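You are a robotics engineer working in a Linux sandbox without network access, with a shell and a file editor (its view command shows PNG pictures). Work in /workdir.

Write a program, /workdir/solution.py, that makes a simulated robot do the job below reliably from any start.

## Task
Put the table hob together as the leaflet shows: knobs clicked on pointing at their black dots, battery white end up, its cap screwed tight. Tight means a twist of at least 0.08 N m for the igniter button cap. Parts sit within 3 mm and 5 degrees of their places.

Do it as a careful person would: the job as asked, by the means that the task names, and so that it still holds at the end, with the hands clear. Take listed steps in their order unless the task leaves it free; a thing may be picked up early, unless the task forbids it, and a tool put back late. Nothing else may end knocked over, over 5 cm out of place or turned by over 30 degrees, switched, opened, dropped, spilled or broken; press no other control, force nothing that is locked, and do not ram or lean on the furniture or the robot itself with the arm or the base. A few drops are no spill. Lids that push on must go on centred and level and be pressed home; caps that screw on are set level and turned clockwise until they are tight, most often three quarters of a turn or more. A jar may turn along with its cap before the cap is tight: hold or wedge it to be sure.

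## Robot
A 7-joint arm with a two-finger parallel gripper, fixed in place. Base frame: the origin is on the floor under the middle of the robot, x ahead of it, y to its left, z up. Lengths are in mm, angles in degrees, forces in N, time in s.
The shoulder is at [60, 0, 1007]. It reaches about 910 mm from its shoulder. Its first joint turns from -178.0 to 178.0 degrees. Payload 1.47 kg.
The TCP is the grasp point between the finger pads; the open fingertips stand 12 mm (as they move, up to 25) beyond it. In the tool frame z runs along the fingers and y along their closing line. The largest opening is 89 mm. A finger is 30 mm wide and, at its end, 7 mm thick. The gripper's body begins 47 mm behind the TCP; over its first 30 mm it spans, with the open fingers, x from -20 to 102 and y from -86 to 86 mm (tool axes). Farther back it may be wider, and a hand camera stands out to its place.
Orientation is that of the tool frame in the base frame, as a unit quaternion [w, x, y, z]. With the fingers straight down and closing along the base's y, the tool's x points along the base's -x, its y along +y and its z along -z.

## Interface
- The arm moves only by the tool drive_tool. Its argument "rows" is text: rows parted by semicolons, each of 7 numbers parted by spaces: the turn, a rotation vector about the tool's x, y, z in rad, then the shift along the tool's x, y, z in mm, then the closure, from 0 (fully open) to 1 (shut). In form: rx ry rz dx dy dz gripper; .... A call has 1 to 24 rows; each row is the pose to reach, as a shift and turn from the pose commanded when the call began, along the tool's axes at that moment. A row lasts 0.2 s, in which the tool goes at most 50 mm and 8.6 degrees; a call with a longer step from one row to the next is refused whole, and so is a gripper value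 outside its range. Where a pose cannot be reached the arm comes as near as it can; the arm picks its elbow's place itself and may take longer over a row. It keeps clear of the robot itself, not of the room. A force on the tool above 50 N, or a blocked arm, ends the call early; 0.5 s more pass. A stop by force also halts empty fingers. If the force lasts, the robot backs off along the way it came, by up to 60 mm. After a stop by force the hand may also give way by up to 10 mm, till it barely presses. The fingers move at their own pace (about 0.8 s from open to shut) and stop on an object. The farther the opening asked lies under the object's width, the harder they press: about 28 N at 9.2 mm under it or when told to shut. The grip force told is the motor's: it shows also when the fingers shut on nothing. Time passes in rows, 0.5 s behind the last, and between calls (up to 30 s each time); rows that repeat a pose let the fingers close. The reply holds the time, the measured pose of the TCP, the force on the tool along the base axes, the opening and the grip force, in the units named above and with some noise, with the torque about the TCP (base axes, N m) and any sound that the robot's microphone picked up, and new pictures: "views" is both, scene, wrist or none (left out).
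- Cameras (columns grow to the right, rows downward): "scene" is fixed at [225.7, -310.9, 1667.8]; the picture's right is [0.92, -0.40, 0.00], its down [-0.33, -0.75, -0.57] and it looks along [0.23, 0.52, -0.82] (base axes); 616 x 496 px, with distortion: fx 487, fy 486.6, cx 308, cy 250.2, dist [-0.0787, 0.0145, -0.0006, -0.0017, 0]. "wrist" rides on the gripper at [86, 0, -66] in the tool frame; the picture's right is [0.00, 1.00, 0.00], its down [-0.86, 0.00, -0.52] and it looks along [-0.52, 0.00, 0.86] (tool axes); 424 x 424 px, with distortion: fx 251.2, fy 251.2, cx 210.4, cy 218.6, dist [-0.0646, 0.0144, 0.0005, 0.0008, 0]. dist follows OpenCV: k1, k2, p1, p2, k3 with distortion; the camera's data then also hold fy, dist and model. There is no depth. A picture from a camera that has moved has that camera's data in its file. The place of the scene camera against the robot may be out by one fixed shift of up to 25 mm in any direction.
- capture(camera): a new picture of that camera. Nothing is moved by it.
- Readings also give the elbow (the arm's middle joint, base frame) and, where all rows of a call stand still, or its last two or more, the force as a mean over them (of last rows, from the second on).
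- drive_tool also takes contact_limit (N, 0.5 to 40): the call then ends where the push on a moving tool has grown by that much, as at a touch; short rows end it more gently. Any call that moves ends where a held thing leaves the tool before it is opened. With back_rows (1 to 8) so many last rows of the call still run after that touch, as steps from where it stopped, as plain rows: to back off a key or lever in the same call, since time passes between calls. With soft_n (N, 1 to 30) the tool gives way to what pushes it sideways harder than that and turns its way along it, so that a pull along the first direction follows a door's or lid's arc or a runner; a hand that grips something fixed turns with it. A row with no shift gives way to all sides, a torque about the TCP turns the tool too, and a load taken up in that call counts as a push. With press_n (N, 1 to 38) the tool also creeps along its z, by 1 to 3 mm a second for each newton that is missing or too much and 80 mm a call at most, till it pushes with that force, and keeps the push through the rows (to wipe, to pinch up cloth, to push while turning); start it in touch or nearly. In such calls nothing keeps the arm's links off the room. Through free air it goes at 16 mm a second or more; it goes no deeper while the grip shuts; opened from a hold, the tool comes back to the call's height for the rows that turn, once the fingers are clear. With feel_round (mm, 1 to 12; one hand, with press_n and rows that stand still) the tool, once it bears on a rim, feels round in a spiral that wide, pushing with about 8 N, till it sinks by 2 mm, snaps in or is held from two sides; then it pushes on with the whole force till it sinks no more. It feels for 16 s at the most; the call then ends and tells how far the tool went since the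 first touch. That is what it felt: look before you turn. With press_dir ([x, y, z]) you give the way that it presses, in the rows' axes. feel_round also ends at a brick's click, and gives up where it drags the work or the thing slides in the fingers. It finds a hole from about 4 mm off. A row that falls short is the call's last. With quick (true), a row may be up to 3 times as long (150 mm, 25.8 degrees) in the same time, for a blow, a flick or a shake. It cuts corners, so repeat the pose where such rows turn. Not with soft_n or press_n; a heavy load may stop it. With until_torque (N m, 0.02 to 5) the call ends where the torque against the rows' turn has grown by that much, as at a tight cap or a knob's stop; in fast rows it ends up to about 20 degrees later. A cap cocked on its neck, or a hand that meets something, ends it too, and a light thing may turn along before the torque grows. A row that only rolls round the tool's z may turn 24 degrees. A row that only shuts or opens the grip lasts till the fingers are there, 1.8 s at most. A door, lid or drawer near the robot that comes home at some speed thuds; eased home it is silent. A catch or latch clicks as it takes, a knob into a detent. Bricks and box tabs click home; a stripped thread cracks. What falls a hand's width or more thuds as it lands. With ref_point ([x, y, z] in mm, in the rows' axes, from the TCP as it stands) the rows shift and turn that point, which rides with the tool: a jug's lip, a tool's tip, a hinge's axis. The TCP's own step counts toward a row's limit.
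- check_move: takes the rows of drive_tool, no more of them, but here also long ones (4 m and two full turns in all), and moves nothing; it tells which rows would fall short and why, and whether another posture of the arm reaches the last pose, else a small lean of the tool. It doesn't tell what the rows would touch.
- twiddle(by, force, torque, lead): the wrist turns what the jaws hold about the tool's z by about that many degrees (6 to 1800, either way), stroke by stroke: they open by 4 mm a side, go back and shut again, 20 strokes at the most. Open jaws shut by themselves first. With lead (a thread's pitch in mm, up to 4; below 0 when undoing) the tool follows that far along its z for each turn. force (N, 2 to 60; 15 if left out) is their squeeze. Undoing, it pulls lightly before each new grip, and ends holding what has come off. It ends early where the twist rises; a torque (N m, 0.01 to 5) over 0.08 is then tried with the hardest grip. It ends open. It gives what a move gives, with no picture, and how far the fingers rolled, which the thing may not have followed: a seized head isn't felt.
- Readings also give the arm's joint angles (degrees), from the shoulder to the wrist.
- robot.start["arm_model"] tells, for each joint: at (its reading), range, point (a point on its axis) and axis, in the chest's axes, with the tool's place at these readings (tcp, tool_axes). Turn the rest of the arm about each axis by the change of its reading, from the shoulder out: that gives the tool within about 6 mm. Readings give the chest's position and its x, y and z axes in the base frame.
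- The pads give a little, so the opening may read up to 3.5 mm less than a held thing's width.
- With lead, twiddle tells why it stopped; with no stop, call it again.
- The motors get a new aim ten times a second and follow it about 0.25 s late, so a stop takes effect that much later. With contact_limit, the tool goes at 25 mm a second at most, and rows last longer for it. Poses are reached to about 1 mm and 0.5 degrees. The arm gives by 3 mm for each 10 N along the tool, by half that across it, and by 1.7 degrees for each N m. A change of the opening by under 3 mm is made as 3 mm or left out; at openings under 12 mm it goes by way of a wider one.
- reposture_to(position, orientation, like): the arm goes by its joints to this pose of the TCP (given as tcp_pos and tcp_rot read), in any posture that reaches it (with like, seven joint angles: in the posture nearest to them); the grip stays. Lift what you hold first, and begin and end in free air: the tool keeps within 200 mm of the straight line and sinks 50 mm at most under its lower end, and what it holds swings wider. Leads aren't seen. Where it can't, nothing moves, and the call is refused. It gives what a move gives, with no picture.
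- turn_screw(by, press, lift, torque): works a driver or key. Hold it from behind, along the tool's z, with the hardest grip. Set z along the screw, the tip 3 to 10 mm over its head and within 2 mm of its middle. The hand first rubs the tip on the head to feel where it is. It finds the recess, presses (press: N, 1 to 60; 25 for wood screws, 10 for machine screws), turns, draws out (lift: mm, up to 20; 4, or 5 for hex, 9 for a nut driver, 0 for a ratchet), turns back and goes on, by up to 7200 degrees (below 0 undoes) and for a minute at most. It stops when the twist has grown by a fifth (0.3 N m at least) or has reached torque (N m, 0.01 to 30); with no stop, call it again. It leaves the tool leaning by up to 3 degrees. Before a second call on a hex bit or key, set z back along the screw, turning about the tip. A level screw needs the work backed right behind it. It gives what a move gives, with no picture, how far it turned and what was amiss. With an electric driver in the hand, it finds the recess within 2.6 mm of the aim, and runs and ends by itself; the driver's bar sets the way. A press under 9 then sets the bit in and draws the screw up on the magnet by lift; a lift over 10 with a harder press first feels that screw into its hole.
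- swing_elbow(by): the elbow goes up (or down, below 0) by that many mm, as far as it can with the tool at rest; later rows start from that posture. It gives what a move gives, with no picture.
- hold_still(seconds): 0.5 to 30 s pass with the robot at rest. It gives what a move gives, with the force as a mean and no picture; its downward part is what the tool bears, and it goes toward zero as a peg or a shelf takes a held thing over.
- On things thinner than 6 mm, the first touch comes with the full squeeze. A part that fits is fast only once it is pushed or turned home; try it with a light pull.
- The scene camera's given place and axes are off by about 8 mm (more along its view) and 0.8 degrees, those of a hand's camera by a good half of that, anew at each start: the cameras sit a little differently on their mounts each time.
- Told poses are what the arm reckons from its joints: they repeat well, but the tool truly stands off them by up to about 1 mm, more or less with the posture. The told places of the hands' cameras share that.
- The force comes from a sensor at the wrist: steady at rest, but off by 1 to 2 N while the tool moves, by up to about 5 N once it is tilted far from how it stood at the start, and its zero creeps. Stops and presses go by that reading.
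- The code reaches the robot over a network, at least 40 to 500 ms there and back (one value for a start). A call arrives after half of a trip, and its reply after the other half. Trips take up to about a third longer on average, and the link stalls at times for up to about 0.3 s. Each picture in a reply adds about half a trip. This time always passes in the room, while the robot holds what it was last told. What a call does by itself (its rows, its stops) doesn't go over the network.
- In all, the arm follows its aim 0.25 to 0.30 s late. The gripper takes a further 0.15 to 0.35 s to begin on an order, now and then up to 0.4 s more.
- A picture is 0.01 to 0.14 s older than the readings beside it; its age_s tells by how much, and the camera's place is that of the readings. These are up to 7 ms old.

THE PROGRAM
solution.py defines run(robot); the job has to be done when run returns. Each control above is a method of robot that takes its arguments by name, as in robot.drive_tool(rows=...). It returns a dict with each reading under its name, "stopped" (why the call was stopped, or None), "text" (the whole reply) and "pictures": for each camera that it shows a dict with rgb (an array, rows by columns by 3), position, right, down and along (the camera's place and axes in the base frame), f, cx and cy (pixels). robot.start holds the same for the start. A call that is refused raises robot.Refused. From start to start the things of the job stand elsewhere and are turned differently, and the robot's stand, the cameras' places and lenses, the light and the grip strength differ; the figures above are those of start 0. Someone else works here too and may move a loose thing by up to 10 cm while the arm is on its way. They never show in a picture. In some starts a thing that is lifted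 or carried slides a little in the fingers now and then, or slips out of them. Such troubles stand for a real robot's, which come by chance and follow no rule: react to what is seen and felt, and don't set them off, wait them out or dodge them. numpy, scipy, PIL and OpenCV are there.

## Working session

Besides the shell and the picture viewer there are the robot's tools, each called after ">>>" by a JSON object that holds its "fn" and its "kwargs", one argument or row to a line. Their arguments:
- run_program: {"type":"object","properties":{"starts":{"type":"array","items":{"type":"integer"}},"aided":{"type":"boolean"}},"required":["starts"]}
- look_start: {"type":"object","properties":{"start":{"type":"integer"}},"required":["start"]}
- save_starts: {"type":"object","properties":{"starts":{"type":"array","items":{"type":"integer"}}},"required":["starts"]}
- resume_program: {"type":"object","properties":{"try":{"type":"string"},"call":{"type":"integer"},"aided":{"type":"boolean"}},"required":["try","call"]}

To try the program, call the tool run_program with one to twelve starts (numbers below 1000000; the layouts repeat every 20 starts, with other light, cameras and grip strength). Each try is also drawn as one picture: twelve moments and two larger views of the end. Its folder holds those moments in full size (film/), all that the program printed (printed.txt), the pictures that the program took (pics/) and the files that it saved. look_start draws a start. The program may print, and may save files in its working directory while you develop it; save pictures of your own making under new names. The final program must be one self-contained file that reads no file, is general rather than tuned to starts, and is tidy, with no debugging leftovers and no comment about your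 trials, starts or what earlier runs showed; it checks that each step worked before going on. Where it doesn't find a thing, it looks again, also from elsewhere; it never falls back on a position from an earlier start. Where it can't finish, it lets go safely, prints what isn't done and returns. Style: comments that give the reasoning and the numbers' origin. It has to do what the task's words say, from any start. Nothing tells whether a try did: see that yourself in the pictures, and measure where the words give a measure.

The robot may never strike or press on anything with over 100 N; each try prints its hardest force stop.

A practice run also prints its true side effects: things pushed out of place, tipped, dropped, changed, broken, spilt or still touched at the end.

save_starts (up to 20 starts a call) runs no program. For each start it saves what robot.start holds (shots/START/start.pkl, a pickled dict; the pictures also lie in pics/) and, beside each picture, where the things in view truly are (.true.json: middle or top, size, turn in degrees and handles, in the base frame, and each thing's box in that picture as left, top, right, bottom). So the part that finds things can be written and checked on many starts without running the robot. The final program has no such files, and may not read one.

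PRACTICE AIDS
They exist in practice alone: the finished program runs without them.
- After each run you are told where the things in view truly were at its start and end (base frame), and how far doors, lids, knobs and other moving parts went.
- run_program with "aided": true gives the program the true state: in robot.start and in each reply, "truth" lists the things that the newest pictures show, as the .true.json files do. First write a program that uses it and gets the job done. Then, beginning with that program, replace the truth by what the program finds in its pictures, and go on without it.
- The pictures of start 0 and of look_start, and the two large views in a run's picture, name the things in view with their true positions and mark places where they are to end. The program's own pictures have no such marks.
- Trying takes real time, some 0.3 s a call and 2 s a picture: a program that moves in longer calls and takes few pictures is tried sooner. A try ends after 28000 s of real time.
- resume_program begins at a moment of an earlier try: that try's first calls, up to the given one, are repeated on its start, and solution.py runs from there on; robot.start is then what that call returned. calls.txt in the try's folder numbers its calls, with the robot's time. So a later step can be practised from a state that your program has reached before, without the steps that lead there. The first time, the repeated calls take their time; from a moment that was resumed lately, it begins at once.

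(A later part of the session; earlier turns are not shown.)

```bash
cd /workdir; cat src/a_geo.py src/b_model.py src/c_view.py
```

```text
"""Puts the table hob together in the leaflet's order.

The scene camera only shows roughly where the hob is. The hand camera then tours the table: the
hob's edges calibrate it, and the parts are found by their colours and measured by their edges.
Each part is measured again just before it is gripped, once more in the fingers, and after it has
been let go. Whatever goes wrong leads to a new look round and a new attempt at that step; a part
that has fallen over is first set upright.
"""

from functools import lru_cache
from itertools import islice, product

import cv2
import numpy as np
from scipy import ndimage
from scipy.spatial.transform import Rotation

# ---------------------------------------------------------------------------------------------
# Poses: 4 x 4 matrices, mm and degrees
# ---------------------------------------------------------------------------------------------

UP = np.array([0.0, 0.0, 1.0])
FINGERS_DOWN = np.diag([-1.0, 1.0, -1.0, 1.0])


def pose(position=(0, 0, 0), turn=(0, 0, 0)):
    """A pose from a position and a rotation vector in degrees."""
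    result = np.eye(4)
    result[:3, :3] = Rotation.from_rotvec(turn, degrees=True).as_matrix()
    result[:3, 3] = position
    return result


def upright(x=0.0, y=0.0, z=0.0, yaw=0.0):
    return pose((x, y, z), (0, 0, yaw))


def tool_pose(position, yaw, pitch=0.0, roll=0.0):
    """Fingers down. At yaw 0 the hand camera looks along +x; pitch raises its view."""
    return (upright(*position, yaw) @ pose(turn=(0, -pitch, 0)) @ pose(turn=(roll, 0, 0))
            @ FINGERS_DOWN)


def inverse(frame):
    return np.linalg.inv(frame)


def carry(frame, points):
    return np.asarray(points, float) @ frame[:3, :3].T + frame[:3, 3]


def shifted(frame, shift):
    return pose(shift) @ frame


def raised(frame, height):
    return shifted(frame, (0, 0, height))


def nudged(frame, step):
    """Shift a frame by step[:3] and turn it about its origin by step[3:], along the base axes."""
    result = pose(turn=step[3:]) @ frame
    result[:3, 3] = frame[:3, 3] + step[:3]
    return result


def difference(start, goal):
    """The step that nudges start onto goal."""
    turn = Rotation.from_matrix(goal[:3, :3] @ start[:3, :3].T).as_rotvec(degrees=True)
    return np.r_[goal[:3, 3] - start[:3, 3], turn]


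def yaw_of(frame):
    """The turn about the vertical that is left when the frame's lean is taken out."""
    return np.degrees(np.arctan2(frame[1, 0] - frame[0, 1], frame[0, 0] + frame[1, 1]))


def tilt_of(frame):
    return np.degrees(np.arccos(np.clip(frame[2, 2], -1, 1)))


def levelled(frame):
    return upright(*frame[:3, 3], yaw_of(frame))


def wrapped(angle, period=360.0):
    return (angle + period / 2) % period - period / 2


def apart(a, b):
    """The horizontal distance between two poses."""
    return float(np.hypot(*(a[:2, 3] - b[:2, 3])))


# ---------------------------------------------------------------------------------------------
# Shapes: edges to look for, and solids that hide things and must be kept clear of
# ---------------------------------------------------------------------------------------------

def ring(radius, z, side="all", centre=(0, 0), span=(0, 360), spacing=3.0):
    """Samples of a level circle: rows of a point, a tangent and two normals. A sample shows where
    its first normal faces the camera and its second does not.

    Shiny walls mirror their surroundings, so some circles show well on one side only: "far" is
    the half away from the camera, "near" the half towards it.
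    """
    count = max(10, int(np.radians(span[1] - span[0]) * radius / spacing))
    angles = np.radians(span[0] + (span[1] - span[0]) * (np.arange(count) + 0.5) / count)
    out = np.c_[np.cos(angles), np.sin(angles), np.zeros(count)]
    normal = {"all": 0 * out + UP, "far": 0.06 * UP - out, "near": out - 0.2 * UP}[side]
    return np.c_[out * radius + (*centre, z), np.cross(UP, out), normal, 0 * out]


def contour(points, tangent, one, other):
    """Samples of the edge between two faces, which show only where it lies on the outline."""
    return np.vstack([np.hstack(np.broadcast_arrays(points, tangent, *normals))
                      for normals in ((one, other), (other, one))])


def flanks(radius, low, high):
    """The outline of a cylinder's wall, taken as 36 flat faces."""
    out = ring(1, 0, spacing=np.radians(9.9))[:, :3]
    faces = [carry(upright(yaw=yaw), out) for yaw in (-5, 5)]
    return np.vstack([contour(out * radius + z * UP, UP, *faces)
                      for z in np.arange(low, high, 2.5)])


def line(start, end, side="all", spacing=2.0, trim=0.8):
    """Samples of a straight edge; for "far" its face lies to the left of its direction."""
    start, end = np.array(start, float), np.array(end, float)
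    length = np.linalg.norm(end - start)
    along = (end - start) / length
    count = max(2, int(length / spacing))
    points = start + np.linspace(trim, length - trim, count)[:, None] * along
    normal = {"all": UP, "far": np.cross(UP, along) + 0.06 * UP, "any": 0 * UP}[side]
    return np.c_[points, np.tile([*along, *normal, 0, 0, 0], (count, 1))]


def outline(corners, z, side="all", **options):
    """The edges of a level polygon whose corners run anticlockwise."""
    ends = [(*corner, z) for corner in corners]
    return np.vstack([line(a, b, side, **options) for a, b in zip(ends, ends[1:] + ends[:1])])


def rectangle(x0, x1, y0, y1):
    return [(x0, y0), (x1, y0), (x1, y1), (x0, y1)]


def moved_edges(frame, edges):
    moved = (edges.reshape(-1, 3) @ frame[:3, :3].T).reshape(-1, 12)
    moved[:, :3] += frame[:3, 3]
    return moved


class Solid:
    """A box or a tube about its z axis, given by half its size and the pose of its middle."""

    def __init__(self, frame, half, bore=None):
        self.frame, self.half, self.bore = frame, np.array(half, float), bore

    def moved(self, frame):
        return Solid(frame @ self.frame, self.half, self.bore)

    def distance(self, points):
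        """Signed distance from each point, negative inside."""
        local = (points - self.frame[:3, 3]) @ self.frame[:3, :3]
        if self.bore is None:
            over = np.abs(local) - self.half
        else:
            radius = np.hypot(local[..., 0], local[..., 1])
            wall = radius - self.half[0]
            if self.bore:
                wall = np.maximum(wall, self.bore - radius)
            over = np.stack([wall, np.abs(local[..., 2]) - self.half[2]], -1)
        return np.linalg.norm(np.maximum(over, 0), axis=-1) + np.minimum(over.max(-1), 0)

    def skin(self, spacing):
        """Points on the surface."""
        axes = [np.linspace(-h, h, int(2 * h / spacing) + 2) for h in self.half]
        if self.bore is None:
            grid = np.stack(np.meshgrid(*axes), -1).reshape(-1, 3)
            points = grid[(np.abs(grid) > self.half - 1e-6).any(1)]
        else:
            points = np.vstack([ring(self.half[0], z, spacing=spacing)[:, :3] for z in axes[2]])
        return carry(self.frame, points)

    def contours(self):
        """Edge samples for the outline from any side; solids are drawn a little undersize."""
        half, edges = self.half + 0.25, []
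        if self.bore is None:
            for a, b, c in (np.roll(np.eye(3), k, 0) for k in range(3)):
                along = np.arange(1 - half @ c, half @ c, 2.5)[:, None] * c
                edges += [contour(half * (i * a + j * b) + along, c, i * a, j * b)
                          for i in (-1, 1) for j in (-1, 1)]
        else:
            out, tangent = np.hsplit(ring(1, 0, spacing=2.5 / half[0])[:, :6], 2)
            edges = [contour(half * (out + end), tangent, end, out) for end in (UP, -UP)]
            edges.append(flanks(half[0], 1 - half[2], half[2]))
        return moved_edges(self.frame, np.vstack(edges))


def box(x, y, z):
    low, high = np.sort([x, y, z]).T
    return Solid(pose((low + high) / 2), (high - low) / 2)


def tube(radius, z, bore=0.0, centre=(0, 0)):
    return Solid(pose((*centre, sum(z) / 2)), (radius, radius, (z[1] - z[0]) / 2), bore)


def moved_solids(frame, solids):
    return [solid.moved(frame) for solid in solids]


def nearby(solids, points, margin):
    """Those solids that can come within the margin of the points."""
    middle = (points.min(0) + points.max(0)) / 2
    reach = np.linalg.norm(points - middle, axis=1).max() + margin
    return [solid for solid in solids if solid.distance(middle) < reach]


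def clearance(points, solids, enough=15.0):
    """The least distance from the points to the solids; more than enough is not worked out."""
    return min([enough] + [s.distance(points).min() for s in nearby(solids, points, enough)])


# ---------------------------------------------------------------------------------------------
# The kit. Sizes were measured by fitting these edges to hand camera pictures from many sides.
# ---------------------------------------------------------------------------------------------

# The hob's frame lies on the table under its middle: x to the cook's right, y to the back.
HOB_HALF = (175.0, 115.0)
HOB_TOP = 62.5
BURNER_TOP = 76.0
PIN_TOP = 87.5
STEM_TOP = 78.0
WELL_TOP = 75.0
LARGE, SMALL = (-90.0, 25.0), (90.0, 25.0)
STEMS = ((-38.0, -80.0), (38.0, -80.0))
WELL = (138.0, -80.0)


def hob_shape():
    """The hob's edges and solids; the dots and flame marks fix which way round it stands."""
    edges = [ring(10.4, 74.5, "far", WELL, spacing=2), ring(8.0, 73.6, "near", WELL, spacing=2)]
    solids = [box((-HOB_HALF[0], HOB_HALF[0]), (-HOB_HALF[1], HOB_HALF[1]), (0, HOB_TOP)),
              tube(10.5, (HOB_TOP, WELL_TOP), 7.5, WELL)]
    for (x, y), radius in ((LARGE, 33.85), (SMALL, 26.75)):
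        edges += [ring(radius, 75.9, "all", (x, y)), ring(13.0, 76.4, "near", (x, y))]
        solids += [tube(radius, (HOB_TOP, BURNER_TOP), 12, (x, y)),
                   tube(2.5, (BURNER_TOP, PIN_TOP), 0, (x, y - radius + 3.8))]
    for x, y in STEMS:
        edges += [ring(4.45, 62.6, "all", (x, y + 26.3), spacing=1.5),
                  ring(5.85, 63.7, "near", (x, y), spacing=2)]
        for dx, dy, half_width, half_height in ((-26.1, 2.0, 3.55, 5.75), (-16.1, -22.2, 2.35, 4)):
            corners = np.array([(-1, -1), (1, -1), (0, 1)]) * (half_width, half_height)
            edges.append(outline(corners + (x + dx, y + dy), 62.6, trim=1.5))
        solids.append(tube(3.0, (HOB_TOP, STEM_TOP), 0, (x, y)))
    return np.vstack(edges), solids


HOB_EDGES, HOB_SOLIDS = hob_shape()
PLAIN, DARK, RED, BLUE = range(4)


class Kind:
    """One sort of part. Its frame is at the middle of its foot, z up.

    period: the turn after which it looks the same again, 0 for a round part.
    marks: those edges that show its turn.
    colour: that of the whole part or, with painted, of that solid alone.
    falls: the tilt and the spin of each way in which it can lie when it has toppled.
    underside: its edges when it lies upside down, with heights from the ground. Without these,
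    a toppled part is known by the outlines of its solids.
    """

    def __init__(self, name, radius, height, colour, edges, solids, marks=(), period=0,
                 painted=None, falls=((179.9, 0),), underside=()):
        self.name, self.radius, self.height, self.period = name, radius, height, period
        self.colour, self.painted, self.falls = colour, painted, falls
        self.edges = np.vstack([*edges, *marks])
        self.is_mark = np.arange(len(self.edges)) >= sum(map(len, edges))
        self.solids = solids
        over = pose((0, 0, height), (180, 0, 0))
        self.contours = np.vstack([moved_edges(over, rim) for rim in underside]
                                  or [solid.contours() for solid in solids])
        self.skin = np.vstack([solid.skin(8) for solid in solids])

    def edges_at(self, frame):
        return self.contours if toppled(frame) else self.edges

    def at_rest(self, tilt, spin=0):
        """Its pose when it leans about x, with its middle over the origin, on level ground."""
        frame = pose(turn=(tilt, 0, 0)) @ upright(z=-self.height / 2, yaw=spin)
        return raised(frame, -carry(frame, self.skin)[:, 2].min())


def toppled(frame):
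    return tilt_of(frame) > 60


def head_kind(name, radius):
    """A stub, a flange with a notch at -y for the burner's pin, and a slotted crown."""
    crown = radius - 10.3
    edges = [ring(radius, 13.3, span=(-78, 258)), ring(crown, 26.0),
             ring(crown - 4.7, 26.0, "near"), ring(6.8, 13.3)]
    # Through the notch one sees its near wall's top edge and its far wall's bottom edge.
    notch = []
    for side in (-1, 1):
        ends = [(3.7 * side, 8.5 - radius), (3.7 * side, 0.5 - radius)][::side]
        notch += [line((*ends[0], 13.3), (*ends[1], 13.3), "far", spacing=1),
                  line((*ends[1], 10.3), (*ends[0], 10.3), "far", spacing=1)]
    solids = [tube(11, (0, 10), 7), tube(radius, (10, 11.8), 7),
              tube(crown, (13, 26), crown - 5.7)]
    underside = [ring(radius, 17.4, span=(102, 438)), ring(6.8, 26.7, spacing=1.5)]
    return Kind(name, radius, 26, PLAIN, edges, solids, notch, 360, underside=underside)


def cap_kind(name, radius):
    """A domed disc on a spigot that goes into the head's crown. It is black all over, so only the
    disc's rim shows, either way up."""
    edges = [ring(radius, 7.2, "near", spacing=2), ring(radius, 11.0, "far", spacing=2)]
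    solids = [tube(radius - 10, (0, 7)), tube(radius - 0.5, (7.5, 12)),
              tube(radius - 8, (12, 13.2))]
    underside = [ring(radius, 2.2, "near", spacing=2), ring(radius, 6.0, "far", spacing=2)]
    return Kind(name, radius, 13.2, DARK, edges, solids, underside=underside)


def support_kind():
    """A ring with four legs on the diagonals, each carrying an arm that points inward."""
    edges, arms, solids = [], [], [tube(71, (0, 6), 65)]
    for angle in (45, 135, 225, 315):
        span, turn = (angle + 8, angle + 82), upright(yaw=angle)
        edges += [ring(71.0, 6.0, "far", span=span, spacing=4),
                  ring(71.0, 1.5, "near", span=span, spacing=4),
                  ring(65.15, 6.0, "near", span=span, spacing=4),
                  ring(65.15, 1.5, "far", span=span, spacing=4)]
        arms.append(moved_edges(turn, outline(rectangle(27.9, 70.2, -3.15, 3.15), 53.6, "far",
                                              spacing=3, trim=1.5)))
        solids += [box((28, 70), (-3, 3), (43, 54)).moved(turn),
                   box((63, 71), (-3, 3), (0, 54)).moved(turn)]
    return Kind("pan support", 71, 54, DARK, edges, solids, arms, 90)


DISH = Kind("drip dish", 64, 15, PLAIN,
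            [ring(34.9, 2.3), ring(63.15, 15.0, "far", spacing=4),
             ring(59.2, 2.0, "far", spacing=5)],
            [tube(61, (0, 2), 35), tube(63.5, (0, 15), 60)])
LARGE_HEAD, SMALL_HEAD = head_kind("large burner head", 36), head_kind("small burner head", 29)
LARGE_CAP, SMALL_CAP = cap_kind("large burner cap", 29), cap_kind("small burner cap", 22)
SUPPORT = support_kind()
# A disc with a bar across it; the white stripe on the bar points along +y.
KNOB = Kind("knob", 19, 23, DARK, [ring(19.0, 1.5, "near", spacing=2)],
            [tube(18.8, (0, 7)), box((-7, 7), (-17.6, 17.6), (7, 22))],
            [outline(rectangle(-7.3, 7.3, -17.85, 17.85), 21.7, "far"),
             outline(rectangle(-1.8, 1.8, 2.95, 17.2), 23.4, spacing=1.2)], 360,
            falls=((128, 90), (94, 0), (179.9, 0)))
# Blue up to 36 mm, white above.
BATTERY = Kind("battery", 7, 50, BLUE,
               [ring(7.1, 48.8, "far", spacing=1.2), ring(7.1, 36.2, "near", spacing=1.2),
                ring(7.1, 0.9, "near", spacing=1.2), flanks(7.1, 3, 47)],
               [tube(6.9, (0, 49))], painted=tube(7, (0, 33)), falls=((90, 0),))
IGNITER = Kind("igniter button cap", 15, 32, RED,
               [ring(15.0, 25.9, "far", spacing=2), ring(10.1, 30.1, "far", spacing=1.5),
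                ring(14.6, 0.7, "near", spacing=2), flanks(15.0, 3, 25)],
               [tube(14.8, (0, 27)), tube(10, (27, 31))], painted=tube(10, (28, 34)),
               falls=((90, 0), (179.9, 0)))

# ---------------------------------------------------------------------------------------------
# The hand, in the tool frame
# ---------------------------------------------------------------------------------------------

FULL_OPENING = 88.8
# Where the readings put the hand camera. Its true place is measured anew at each start.
CAMERA_TILT = 31.15
CAMERA = pose((86.45, 0, -66.6), (0, -CAMERA_TILT, 0)) @ upright(yaw=90)


def tip_reach(opening):
    """How far the fingertips stand beyond the TCP: a 53 mm link's arc, fitted to touches."""
    return 25.1 - 53 + np.sqrt(53 ** 2 - ((opening - 19) / 2) ** 2)


def hand_solids(opening):
    """Fingers, knuckles, links, body and camera, as measured in pictures of the hand."""
    pad, tip = opening / 2, tip_reach(opening)
    link = 54 + 0.37 * opening
    solids = []
    for side in (-1, 1):
        solids += [box((-15, 15), (side * pad, side * (pad + 7.5)), (tip - 17, tip)),
                   box((-15, 15), (side * pad, side * (pad + 13.5)), (tip - 39, tip - 17)),
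                   box((-17, 17), (side * pad, side * (pad + 20)), (tip - 50, tip - 39)),
                   box((-16, 16), (side * pad, side * (pad + 34)), (tip - 58, tip - 50)),
                   box((-12, 12), (side * pad, side * link), (-90, tip - 56))]
    return solids + [box((-24, 24), (-54, 54), (-85, -46)), box((-38, 38), (-54, 54), (-170, -85)),
                     box((-59, -30), (-21, 21), (-128, -68)), box((38, 76), (-6, 6), (-130, -85)),
                     box((72, 112), (-18, 18), (-108, -52)), tube(42, (-290, -170))]


@lru_cache(maxsize=64)
def hand_points(opening):
    solids = hand_solids(opening)
    return np.vstack([solid.skin(7.5 if solid.frame[2, 3] > -30 else 16) for solid in solids])


def finger_edges():
    """The outline of the fully open fingertips as the hand camera sees it."""
    edges = []
    for side in (-1, 1):
        pad, back = side * FULL_OPENING / 2, side * 52.05
        edges += [line((15, back, -4), (15, back, 9), "any"),
                  line((15, side * 46, 10.55), (15, side * 51, 10.55), "any", spacing=1),
                  line((-11, pad, 10.55), (11, pad, 10.55), "any"),
                  line((-14.55, pad, -22), (-14.55, pad, 8), "any")]
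    return np.vstack(edges)


FINGER_EDGES = finger_edges()


# ---------------------------------------------------------------------------------------------
# Pictures and edge fitting
# ---------------------------------------------------------------------------------------------

def sample(image, pixels, border=0.0):
    """Interpolated image values at an array of pixel positions with at least two axes."""
    grid = pixels.reshape(-1, pixels.shape[-2], 2).astype(np.float32)
    values = cv2.remap(image, grid, None, cv2.INTER_LINEAR, borderValue=border)
    return values.reshape(pixels.shape[:-1] + image.shape[2:])


class View:
    """One picture with its camera; mount is the camera's true pose against the told one."""

    def __init__(self, picture, mount, opening=None):
        self.rgb = cv2.GaussianBlur(picture["rgb"].astype(np.float32), (0, 0), 0.6)
        self.focal = np.array([picture["f"], picture.get("fy", picture["f"])])
        self.centre = np.array([picture["cx"], picture["cy"]])
        self.dist = np.array(picture.get("dist", np.zeros(5)), float)
        self.told = pose(picture["position"])
        axes = np.array([picture["right"], picture["down"], picture["along"]]).T
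        self.told[:3, :3] = Rotation.from_matrix(axes).as_matrix()
        self.camera = self.told @ mount
        self.tool = self.told @ inverse(CAMERA)
        self.mask = self.unmasked(opening)
        # Twice the resolution keeps linear interpolation from pulling edges to pixel centres.
        self.fine = cv2.resize(self.rgb, None, fx=2, fy=2, interpolation=cv2.INTER_CUBIC)
        across, down = (cv2.Sobel(self.rgb, -1, *order) / 8 for order in ((1, 0), (0, 1)))
        self.slopes = np.dstack([(a * b).sum(2) for a, b in
                                 ((across, across), (across, down), (down, down))])
        # Most pixels lie on plain surfaces, so the median slope is the grain's.
        self.grain = max(1.0, np.sqrt(np.median(self.slopes[..., 0] + self.slopes[..., 2])))

    def project(self, points, camera=None):
        camera = self.camera if camera is None else camera
        local = (points - camera[:3, 3]) @ camera[:3, :3]
        depth = np.maximum(local[..., 2], 1e-3)
        x, y = local[..., 0] / depth, local[..., 1] / depth
        k1, k2, p1, p2, k3 = self.dist
        square = np.minimum(x * x + y * y, 3.0)
        gain = 1 + square * (k1 + square * (k2 + square * k3))
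        bent = np.stack([x * gain + 2 * p1 * x * y + p2 * (square + 2 * x * x),
                         y * gain + p1 * (square + 2 * y * y) + 2 * p2 * x * y], -1)
        return bent * self.focal + self.centre

    def on_level(self, pixels, z):
        """Where the rays through these pixels meet the level z."""
        plain = (np.reshape(pixels, (-1, 1, 2)) - self.centre) / self.focal
        plain = cv2.undistortPoints(plain, np.eye(3), self.dist).reshape(-1, 2)
        rays = np.c_[plain, np.ones(len(plain))] @ self.camera[:3, :3].T
        return self.camera[:3, 3] + rays * ((z - self.camera[2, 3]) / rays[:, 2:])

    def unmasked(self, opening):
        """1 for the pixels that the hand does not cover."""
        mask = np.ones(self.rgb.shape[:2], np.uint8)
        for solid in [] if opening is None else hand_solids(opening)[:11]:
            corners = self.project(carry(self.tool, solid.skin(20)))
            hull = cv2.convexHull(np.clip(corners, -2000, 2000).astype(np.int32))
            cv2.fillConvexPoly(mask, hull, 0)
        return cv2.erode(mask, np.ones((5, 5), np.uint8), borderValue=0).astype(np.float32)

    def visible(self, edges, solids=()):
        """Which edge samples face the camera with neither the hand nor a solid in the way."""
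        points = edges[:, :3]
        towards = self.camera[:3, 3] - points
        towards /= np.linalg.norm(towards, axis=1)[:, None]
        seen = ((towards * edges[:, 6:9]).sum(1) >= 0) & ((towards * edges[:, 9:]).sum(1) <= 0)
        seen &= sample(self.mask, self.project(points)[None])[0] > 0.5
        if seen.any() and solids:
            rays = points[seen, None] + towards[seen, None] * np.arange(3, 85, 2.5)[:, None]
            free = np.ones(len(rays), bool)
            for solid in nearby(solids, rays.reshape(-1, 3), 1):
                free &= solid.distance(rays).min(1) > 0.2
            seen[seen] = free
        return seen

    def trace(self, edges):
        """The pixels of edge samples and the unit normals across them."""
        pixels = self.project(edges[..., :3])
        along = self.project(edges[..., :3] + 0.1 * edges[..., 3:6]) - pixels
        along /= np.linalg.norm(along, axis=-1, keepdims=True) + 1e-9
        return pixels, along[..., ::-1] * (-1, 1)

    def contrast(self, pixels, normals):
        """From 0 to 1: how clearly an edge runs through each pixel across its normal."""
        xx, xy, yy = np.moveaxis(sample(self.slopes, pixels), -1, 0)
        nx, ny = normals[..., 0], normals[..., 1]
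        across = xx * nx * nx + 2 * xy * nx * ny + yy * ny * ny
        across = np.maximum(2 * across - xx - yy, 0)
        return np.tanh(np.sqrt(across) / (4 + 3 * self.grain))

    def find_edges(self, pixels, normals, reach):
        """The clearest near edge within reach along each normal: its pixel and a weight."""
        offsets = np.arange(-reach - 1, reach + 1.01, 0.25)
        lines = pixels[:, None] + offsets[:, None] * normals[:, None]
        along = normals[:, None, ::-1] * (-0.7, 0.7)
        profile = sum(sample(self.fine, 2 * (lines + k * along) + 0.5) for k in (-1, 0, 1)) / 3
        slope = np.linalg.norm(profile[:, 4:] - profile[:, :-4], axis=2)
        before, here, after = slope[:, :-2], slope[:, 1:-1], slope[:, 2:]
        offsets = offsets[3:-3]
        merit = here * (here > before) * (here >= after) * np.exp(-0.8 * (offsets / reach) ** 2)
        best = np.arange(len(pixels)), merit.argmax(1)
        bend = np.minimum(before[best] - 2 * here[best] + after[best], -1e-6)
        found = offsets[best[1]] + np.clip(0.125 * (before[best] - after[best]) / bend, -0.2, 0.2)
        weight = np.clip((here[best] - 2 * self.grain) / 8, 0, 1) * (merit[best] > 0)
        return pixels + normals * found[:, None], weight


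def solve(misfit, spread, start, tolerance):
    """Gauss-Newton steps on pixel misfits, with Cauchy weights against stray edges.

    spread is each unknown's expected distance from zero; an unknown with spread 0 stays fixed.
    """
    value, free = np.array(start, float), np.flatnonzero(spread)
    pull = np.diag(1 / np.asarray(spread, float)[free] ** 2)
    for _ in range(3):
        errors = misfit(value)
        slopes = np.array([misfit(value + 0.01 * np.eye(len(value))[k]) - errors for k in free])
        slopes /= 0.01
        weighted = slopes / (1 + (errors / tolerance) ** 2)
        value[free] -= np.linalg.solve(weighted @ slopes.T + pull,
                                       weighted @ errors + pull @ value[free])
    return value


def fit(views, edges, guess, spread, own=(), others=(), reaches=(4, 2.5, 1.5), start=None):
    """Lay a shape's edges on the pictures. Returns its pose and the share of edges found.

    spread says how far it may lie from the guess, along and about the base axes. own and others
    are the solids that may hide edges, in the shape's frame and in the base frame.
    """
    step = np.zeros(6) if start is None else difference(guess, start)
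    frame = nudged(guess, step)
    solids = [*moved_solids(frame, own), *others]
    seen = [(view, edges[view.visible(moved_edges(frame, edges), solids)]) for view in views]
    seen = [(view, part) for view, part in seen if len(part)]
    if sum(len(part) for _, part in seen) < 8:
        return frame, 0.0
    for reach in reaches:
        found = []
        for view, part in seen:
            pixels, normals = view.trace(moved_edges(frame, part))
            found.append((view, part[:, :3], normals, *view.find_edges(pixels, normals, reach)))

        def misfit(trial):
            placed = nudged(guess, trial)
            return np.concatenate([weight * ((view.project(carry(placed, points)) - at) * n).sum(1)
                                   for view, points, n, at, weight in found])

        step = solve(misfit, spread, step, reach / 3)
        frame = nudged(guess, step)
    weights = np.concatenate([entry[-1] for entry in found])
    hits = (weights > 0.2) & (np.abs(misfit(step)) < 0.9 * weights)
    return frame, hits.sum() / max(len(hits), 20)


def lattice(*axes):
    return np.stack(np.meshgrid(*axes), -1).reshape(-1, len(axes))


def level_shifts(span, step, heights=(0,)):
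    offsets = np.arange(-span, span + 1e-6, step)
    return lattice(offsets, offsets, heights)


def turned(frame, turns):
    """The pose turned about the vertical."""
    return [nudged(frame, (0, 0, 0, 0, 0, turn)) for turn in turns]


def spun(frame, turns):
    """The pose turned about its own axis."""
    return [frame @ upright(yaw=turn) for turn in turns]


def search(views, edges, frames, shifts, own=(), others=()):
    """Try each of the poses with each of the shifts; returns the one whose edges show best."""
    best, best_merit = frames[0], 0.0
    for frame in frames:
        placed, solids = moved_edges(frame, edges), [*moved_solids(frame, own), *others]
        total, count = np.zeros(len(shifts)), 0
        for view in views:
            part = placed[view.visible(placed, solids)]
            if len(part):
                pixels = view.project(part[:, :3] + shifts[:, None])
                total += view.contrast(pixels, view.trace(part)[1]).sum(1)
                count += len(part)
        # The 5 keeps a pose with hardly any edge in sight from winning by luck.
        merit = total / (count + 5)
        if merit.max() > best_merit:
            best, best_merit = shifted(frame, shifts[merit.argmax()]), merit.max()
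    return best
```

```bash
cd /workdir; cat src/d_arm.py src/e_hob.py
```

```text
# ---------------------------------------------------------------------------------------------
# The arm
# ---------------------------------------------------------------------------------------------

class Trouble(Exception):
    """A step did not go as planned; the message says what was seen or felt."""


SHOULDER = np.array([60.0, 0.0, 1007.0])
# Elbow up and wrist straight: the posture from which the hand turns farthest both ways.
EASY_POSTURE = (0, 0, 0, 110, 0, 70, 0)
# Elbow, forearm and wrist fit within this distance of the line through their joints.
LINK_RADIUS = 70.0


def bearing(frame):
    """The direction from the shoulder to a pose."""
    return np.degrees(np.arctan2(frame[1, 3] - SHOULDER[1], frame[0, 3] - SHOULDER[0]))


def heading(tool):
    return yaw_of(tool @ FINGERS_DOWN)


def wrist_angle(tool):
    """About what the last joint reads at this pose, with the elbow up."""
    return wrapped(bearing(tool) + 180 - heading(tool))


def wrist_point(tool):
    """About where the wrist is. By the arm model it lies 247 mm behind the TCP and 76 mm off the
    tool's axis: towards the robot while the fingers point down, below it when they point out."""
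    back = tool[:3, 3] - 247 * tool[:3, 2]
    aside = np.cross(np.cross(UP, back - SHOULDER), tool[:3, 2])
    return back + 76 * aside / np.linalg.norm(aside)


def stretch(tool):
    """The distance from shoulder to wrist, which the elbow lets grow to 649 mm."""
    return np.linalg.norm(wrist_point(tool) - SHOULDER)


def in_reach(tool):
    """A quick first test. The wrist also has to stay off the column that the arm stands on."""
    way = wrist_point(tool) - SHOULDER
    return np.hypot(*way[:2]) > 155 and np.linalg.norm(way) < 636 and abs(wrist_angle(tool)) < 170


def drawn_in(tool):
    """The pose itself or, beyond the arm's stretch, the first one on the way to the shoulder."""
    inward = carry(upright(yaw=bearing(tool)), (-5, 0, 0))
    for _ in range(40):
        if stretch(tool) > 636:
            tool = shifted(tool, inward)
    return tool


class Joints:
    """The arm's kinematics, from the robot's own model of them."""

    def __init__(self, start):
        model, chest = start["arm_model"], pose(start["chest position"])
        self.zero, self.limits = np.array(model["at"]), np.array(model["range"]).T
        self.points, self.axes = carry(chest, model["point"]), np.array(model["axis"])
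        self.tool = shifted(chest, model["tcp"])
        self.tool[:3, :3] = np.transpose(model["tool_axes"])

    def placed(self, angles):
        """The tool's pose at these angles, a point on each joint's axis, and the axes."""
        frame, points, axes = np.eye(4), [], []
        for point, axis, angle in zip(self.points, self.axes, angles - self.zero):
            points.append(carry(frame, point))
            axes.append(frame[:3, :3] @ axis)
            turn = pose(turn=angle * axis)
            frame = frame @ shifted(turn, point - carry(turn, point))
        return frame @ self.tool, np.array(points), np.array(axes)

    def sweep(self, angles, poses):
        """Points that elbow, forearm and wrist pass while the tool goes through the poses, or None
        if a joint would come to its end. The robot reaches each row with the least turning of its
        joints; reckoning the same way foretells their readings to within 2 degrees."""
        swept = []
        for goal in poses:
            for _ in range(2):
                tool, points, axes = self.placed(np.array(angles))
                rates = np.c_[np.radians(np.cross(axes, tool[:3, 3] - points)), axes]
                angles = angles + np.linalg.pinv(rates.T) @ difference(tool, goal)
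            if (angles < self.limits[0] + 2).any() or (angles > self.limits[1] - 2).any():
                return None
            swept.append(np.linspace(points[3], points[4], 6))
        return np.vstack(swept)


class Arm:
    """Absolute moves on top of the robot's relative rows."""

    def __init__(self, robot):
        self.robot, self.joints = robot, Joints(robot.start)
        self.reading = robot.start
        self.aim = self.pose
        self.closure = 0.0
        self.mount = np.eye(4)
        self.heard = ""

    @property
    def pose(self):
        w, x, y, z = self.reading["tcp_rot"]
        return pose(self.reading["tcp_pos"],
                    Rotation.from_quat([x, y, z, w]).as_rotvec(degrees=True))

    @property
    def opening(self):
        return self.reading["gripper_width"]

    def call(self, control, **arguments):
        """Any control that moves the arm in a way of its own."""
        self.reading = getattr(self.robot, control)(**arguments)
        self.aim = self.pose
        return self.reading

    def rows(self, poses):
        """The poses as text. Rotation vectors are kept from jumping at half a turn."""
        rows, turn = [], np.zeros(3)
        for step in inverse(self.aim) @ poses:
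            short = Rotation.from_matrix(step[:3, :3]).as_rotvec()
            long = short * (1 - 2 * np.pi / max(np.linalg.norm(short), 1e-9))
            turn = min((short, long), key=lambda vector: np.linalg.norm(vector - turn))
            rows.append(" ".join(f"{value:.5f}" for value in (*turn, *step[:3, 3], self.closure)))
        return "; ".join(rows)

    def drive(self, poses, **options):
        """One call through these poses; returns why it stopped, or None."""
        self.reading = self.robot.drive_tool(rows=self.rows(poses), **options)
        self.heard += str(self.reading.get("heard", ""))
        # Rows count from the commanded pose, which is not told. The joints stick about 0.4 mm
        # off it, so it is reckoned along and only drawn gently towards the readings.
        error = difference(poses[-1], self.pose)
        lost = self.reading["stopped"] or "press_n" in options or np.linalg.norm(error[:3]) > 2.0
        self.aim = self.pose if lost else nudged(poses[-1], 0.3 * error)
        return self.reading["stopped"]

    def path(self, goals, start, stride, swing=7.5):
        """Poses along straight lines through the goals, turning the way that the wrist allows."""
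        poses, wrist = [], self.reading["joint angles"][6]
        for goal in goals:
            if poses and np.allclose(start, goal):
                continue
            # The wrist's reading tells which way round the short way is.
            wrist += wrapped(wrist_angle(start) - wrist)
            turn = wrapped(heading(goal) - heading(start))
            after = wrist + wrapped(bearing(goal) - bearing(start)) - turn
            if abs(turn) > 25:
                turn += 360 * round(after / 360)
            wrist += wrapped(bearing(goal) - bearing(start)) - turn
            lean = difference(nudged(start, (0, 0, 0, 0, 0, turn)), goal)
            lean[3:] = upright(yaw=-turn)[:3, :3] @ lean[3:]
            size = max(np.linalg.norm(lean[:3]) / stride,
                       (abs(turn + lean[5]) ** 2 + lean[3:5] @ lean[3:5]) ** 0.5 / swing)
            # Long moves start and end with two shorter rows, so that held things are not jerked.
            paces = [1.0] * max(1, int(np.ceil(size)))
            if size > 2.5:
                paces = [0.3, 0.7] + paces[2:] + [0.7, 0.3]
            for share in np.cumsum(paces) / sum(paces):
                poses.append(nudged(nudged(start, share * lean), (0, 0, 0, 0, 0, share * turn)))
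            start = goal
        return poses

    def move(self, *goals, stride=40.0, **options):
        """Move through the goals; returns why it stopped, or None."""
        poses = self.path(goals, self.aim, stride)
        # A further call begins with the last pose of the one before, to make up what it lacked.
        for first in range(0, max(len(poses) - 1, 1), 23):
            lack = np.linalg.norm(difference(self.aim, poses[first]).reshape(2, 3), axis=1)
            if first and (lack > (15, 5)).any():
                return "the arm fell short on its way"
            stopped = self.drive(poses[first:first + 24], **options)
            if stopped:
                return stopped
        return None

    def can_pass(self, goals, solids):
        """Can the arm follow the way through these goals, clear of the solids and of itself?"""
        links = self.joints.sweep(self.reading["joint angles"], self.path(goals, self.aim, 50, 10))
        if links is None or clearance(links, solids, LINK_RADIUS) < LINK_RADIUS:
            note("sweep", links is None or round(clearance(links, solids, LINK_RADIUS)))
            return False
        try:
            reply = self.robot.check_move(rows=self.rows(self.path(goals, self.aim, 400, 50)[:24]))
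        except self.robot.Refused:
            return False
        if "fall short" in reply["text"]: note("check", reply["text"][:150])
        return "fall short" not in reply["text"]

    def travel(self, *goals):
        """A move through free air, which has to arrive. What is left over is made up once."""
        for way in (goals, goals[-1:]):
            stopped = self.move(*way)
            error = difference(self.pose, goals[-1])
            if stopped:
                raise Trouble("it slipped out" if "left the tool" in stopped else stopped)
            if np.linalg.norm(error[:3]) < 4 and np.linalg.norm(error[3:]) < 3:
                return
            note("short", error.round(), self.reading["joint angles"])
            if np.linalg.norm(error[:3]) > 20:
                break
        raise Trouble("the arm fell short of its goal")

    def ease_posture(self, goal):
        """Go to a pose by the joints, with the elbow up."""
        x, y, z, w = Rotation.from_matrix(goal[:3, :3]).as_quat()
        like = (bearing(goal), *EASY_POSTURE[1:6], wrist_angle(goal))
        self.call("reposture_to", position=goal[:3, 3].tolist(), orientation=[w, x, y, z],
                  like=[float(angle) for angle in like])

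    def set_opening(self, opening):
        self.closure = float(np.clip(1 - opening / FULL_OPENING, 0, 1))
        self.drive([self.aim] * 2)

    def look(self):
        picture = self.robot.capture(camera="wrist")["pictures"]["wrist"]
        return View(picture, self.mount, self.opening)


# ---------------------------------------------------------------------------------------------
# Finding the hob, and the hand camera's true mounting
# ---------------------------------------------------------------------------------------------

# The usual height of a table. It only aims the first picture; the hob's size then tells the rest.
TABLE_GUESS = 740.0


def enamel_patch(view):
    """The outline, in pixels, of the largest patch of the hob's blue-green, or None."""
    red, green, blue = np.moveaxis(view.rgb, -1, 0)
    # Its green exceeds its red by 8 to 20 % of their sum; white and grey things stay under 4 %.
    teal = (green - red) / (green + red + 20) > 0.05
    teal &= (blue > 0.8 * green) & (blue < 1.25 * green)
    teal = cv2.morphologyEx(teal.astype(np.uint8), cv2.MORPH_OPEN, np.ones((3, 3), np.uint8))
    patches = cv2.findContours(teal, cv2.RETR_EXTERNAL, cv2.CHAIN_APPROX_NONE)[0]
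    patch = max(patches, key=cv2.contourArea, default=None)
    return None if patch is None or cv2.contourArea(patch) < 1200 else patch[:, 0].astype(float)


def rough_hob(view, table):
    """The hob's pose from its colour alone, taken to face the robot; None if it is not in view."""
    patch = enamel_patch(view)
    if patch is None:
        return None
    points = view.on_level(patch, table + HOB_TOP)[:, :2].astype(np.float32)
    middle, size, angle = cv2.minAreaRect(points)
    if not (200 < max(size) < 520 and 100 < min(size) < 400):
        return None
    hob = upright(*middle, table, angle + (0 if size[0] > size[1] else 90))
    facing_away = abs(wrapped(yaw_of(hob) + 90 - bearing(hob))) > 90
    return hob @ upright(yaw=180 * facing_away)


def exact_hob(view, guess):
    """The hob's pose in one picture from above, either way round, and the share of edges found."""
    results = []
    for turn, height in [(t, h) for t in (0, 180) for h in (0, -12, 12, -24, 24, -40, 40)]:
        frame = rough_hob(view, guess[2, 3] + height)
        if frame is None:
            continue
        frames = turned(frame, (turn - 2, turn, turn + 2))
        frame = search([view], HOB_EDGES[::2], frames, level_shifts(16, 2))
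        results.append(fit([view], HOB_EDGES, frame, (20, 20, 20, 0, 0, 5), HOB_SOLIDS))
        if results[-1][1] > 0.7:
            break
    return max(results, key=lambda result: result[1], default=(guess, 0.0))


def calibrate(views, hob, mount):
    """The hob's pose and the camera's mounting that explain all these views together.

    The open fingertips fix the camera's place on the hand, the hob seen from several sides
    fixes its aim. Returns the hob, the mounting and the share of edges found.
    """
    # At first each picture is matched alone, since the told camera may be 20 pixels out.
    hobs, hands = [], []
    for view in views:
        view.camera = view.told @ mount
        frame = search([view], HOB_EDGES[::2], [hob], level_shifts(20, 1.5))
        hobs.append(fit([view], HOB_EDGES, frame, (10, 10, 10, 1, 1, 1), HOB_SOLIDS))
    used = [(view, frame) for view, (frame, share) in zip(views, hobs) if share > 0.5]
    if len(used) < 3:
        return hob, mount, 0.0
    unknowns = np.r_[difference(np.eye(4), mount), np.zeros(6)]
    spread = (6, 6, 6, 0.6, 0.6, 0.6, 30, 30, 30, 0, 0, 5)
    for round_, reach in enumerate((1.5, 6, 3, 1.5)):
        found = []
        for view, own_frame in used:
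            frame = nudged(hob, unknowns[6:]) if round_ else own_frame
            edges = HOB_EDGES[view.visible(moved_edges(frame, HOB_EDGES),
                                           moved_solids(frame, HOB_SOLIDS))]
            targets = [(edges, frame, min(reach, 3), None)]
            if round_:
                targets.append((FINGER_EDGES, view.tool, reach, view.tool))
            for edges, frame, far, fixed in targets:
                pixels, normals = view.trace(moved_edges(frame, edges))
                at, weight = view.find_edges(pixels, normals, far)
                found.append((view, edges[:, :3], fixed, normals, at, weight))

        def misfit(trial):
            correction, placed = pose(trial[:3], trial[3:6]), nudged(hob, trial[6:])
            return np.concatenate([
                weight * ((view.project(carry(placed if fixed is None else fixed, points),
                                        view.told @ correction) - at) * n).sum(1)
                for view, points, fixed, n, at, weight in found])

        for tolerance in (10, 1) if round_ < 2 else (0.5,):
            unknowns = solve(misfit, spread, unknowns, tolerance)
        mount = pose(unknowns[:3], unknowns[3:6])
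        for view in views:
            view.camera = view.told @ mount
            view.mask = view.unmasked(FULL_OPENING)
    weights = np.concatenate([entry[-1] for entry in found])
    share = np.mean((weights > 0.2) & (np.abs(misfit(unknowns)) < weights))
    return nudged(hob, unknowns[6:]), mount, float(share)


def camera_over(point, height, yaw, pitch=-CAMERA_TILT):
    """The tool pose that puts the hand camera at a height over a point, by default looking
    straight down."""
    tool = tool_pose((0, 0, 0), yaw, pitch)
    return shifted(tool, np.add(point, (0, 0, height)) - (tool @ CAMERA)[:3, 3])
```

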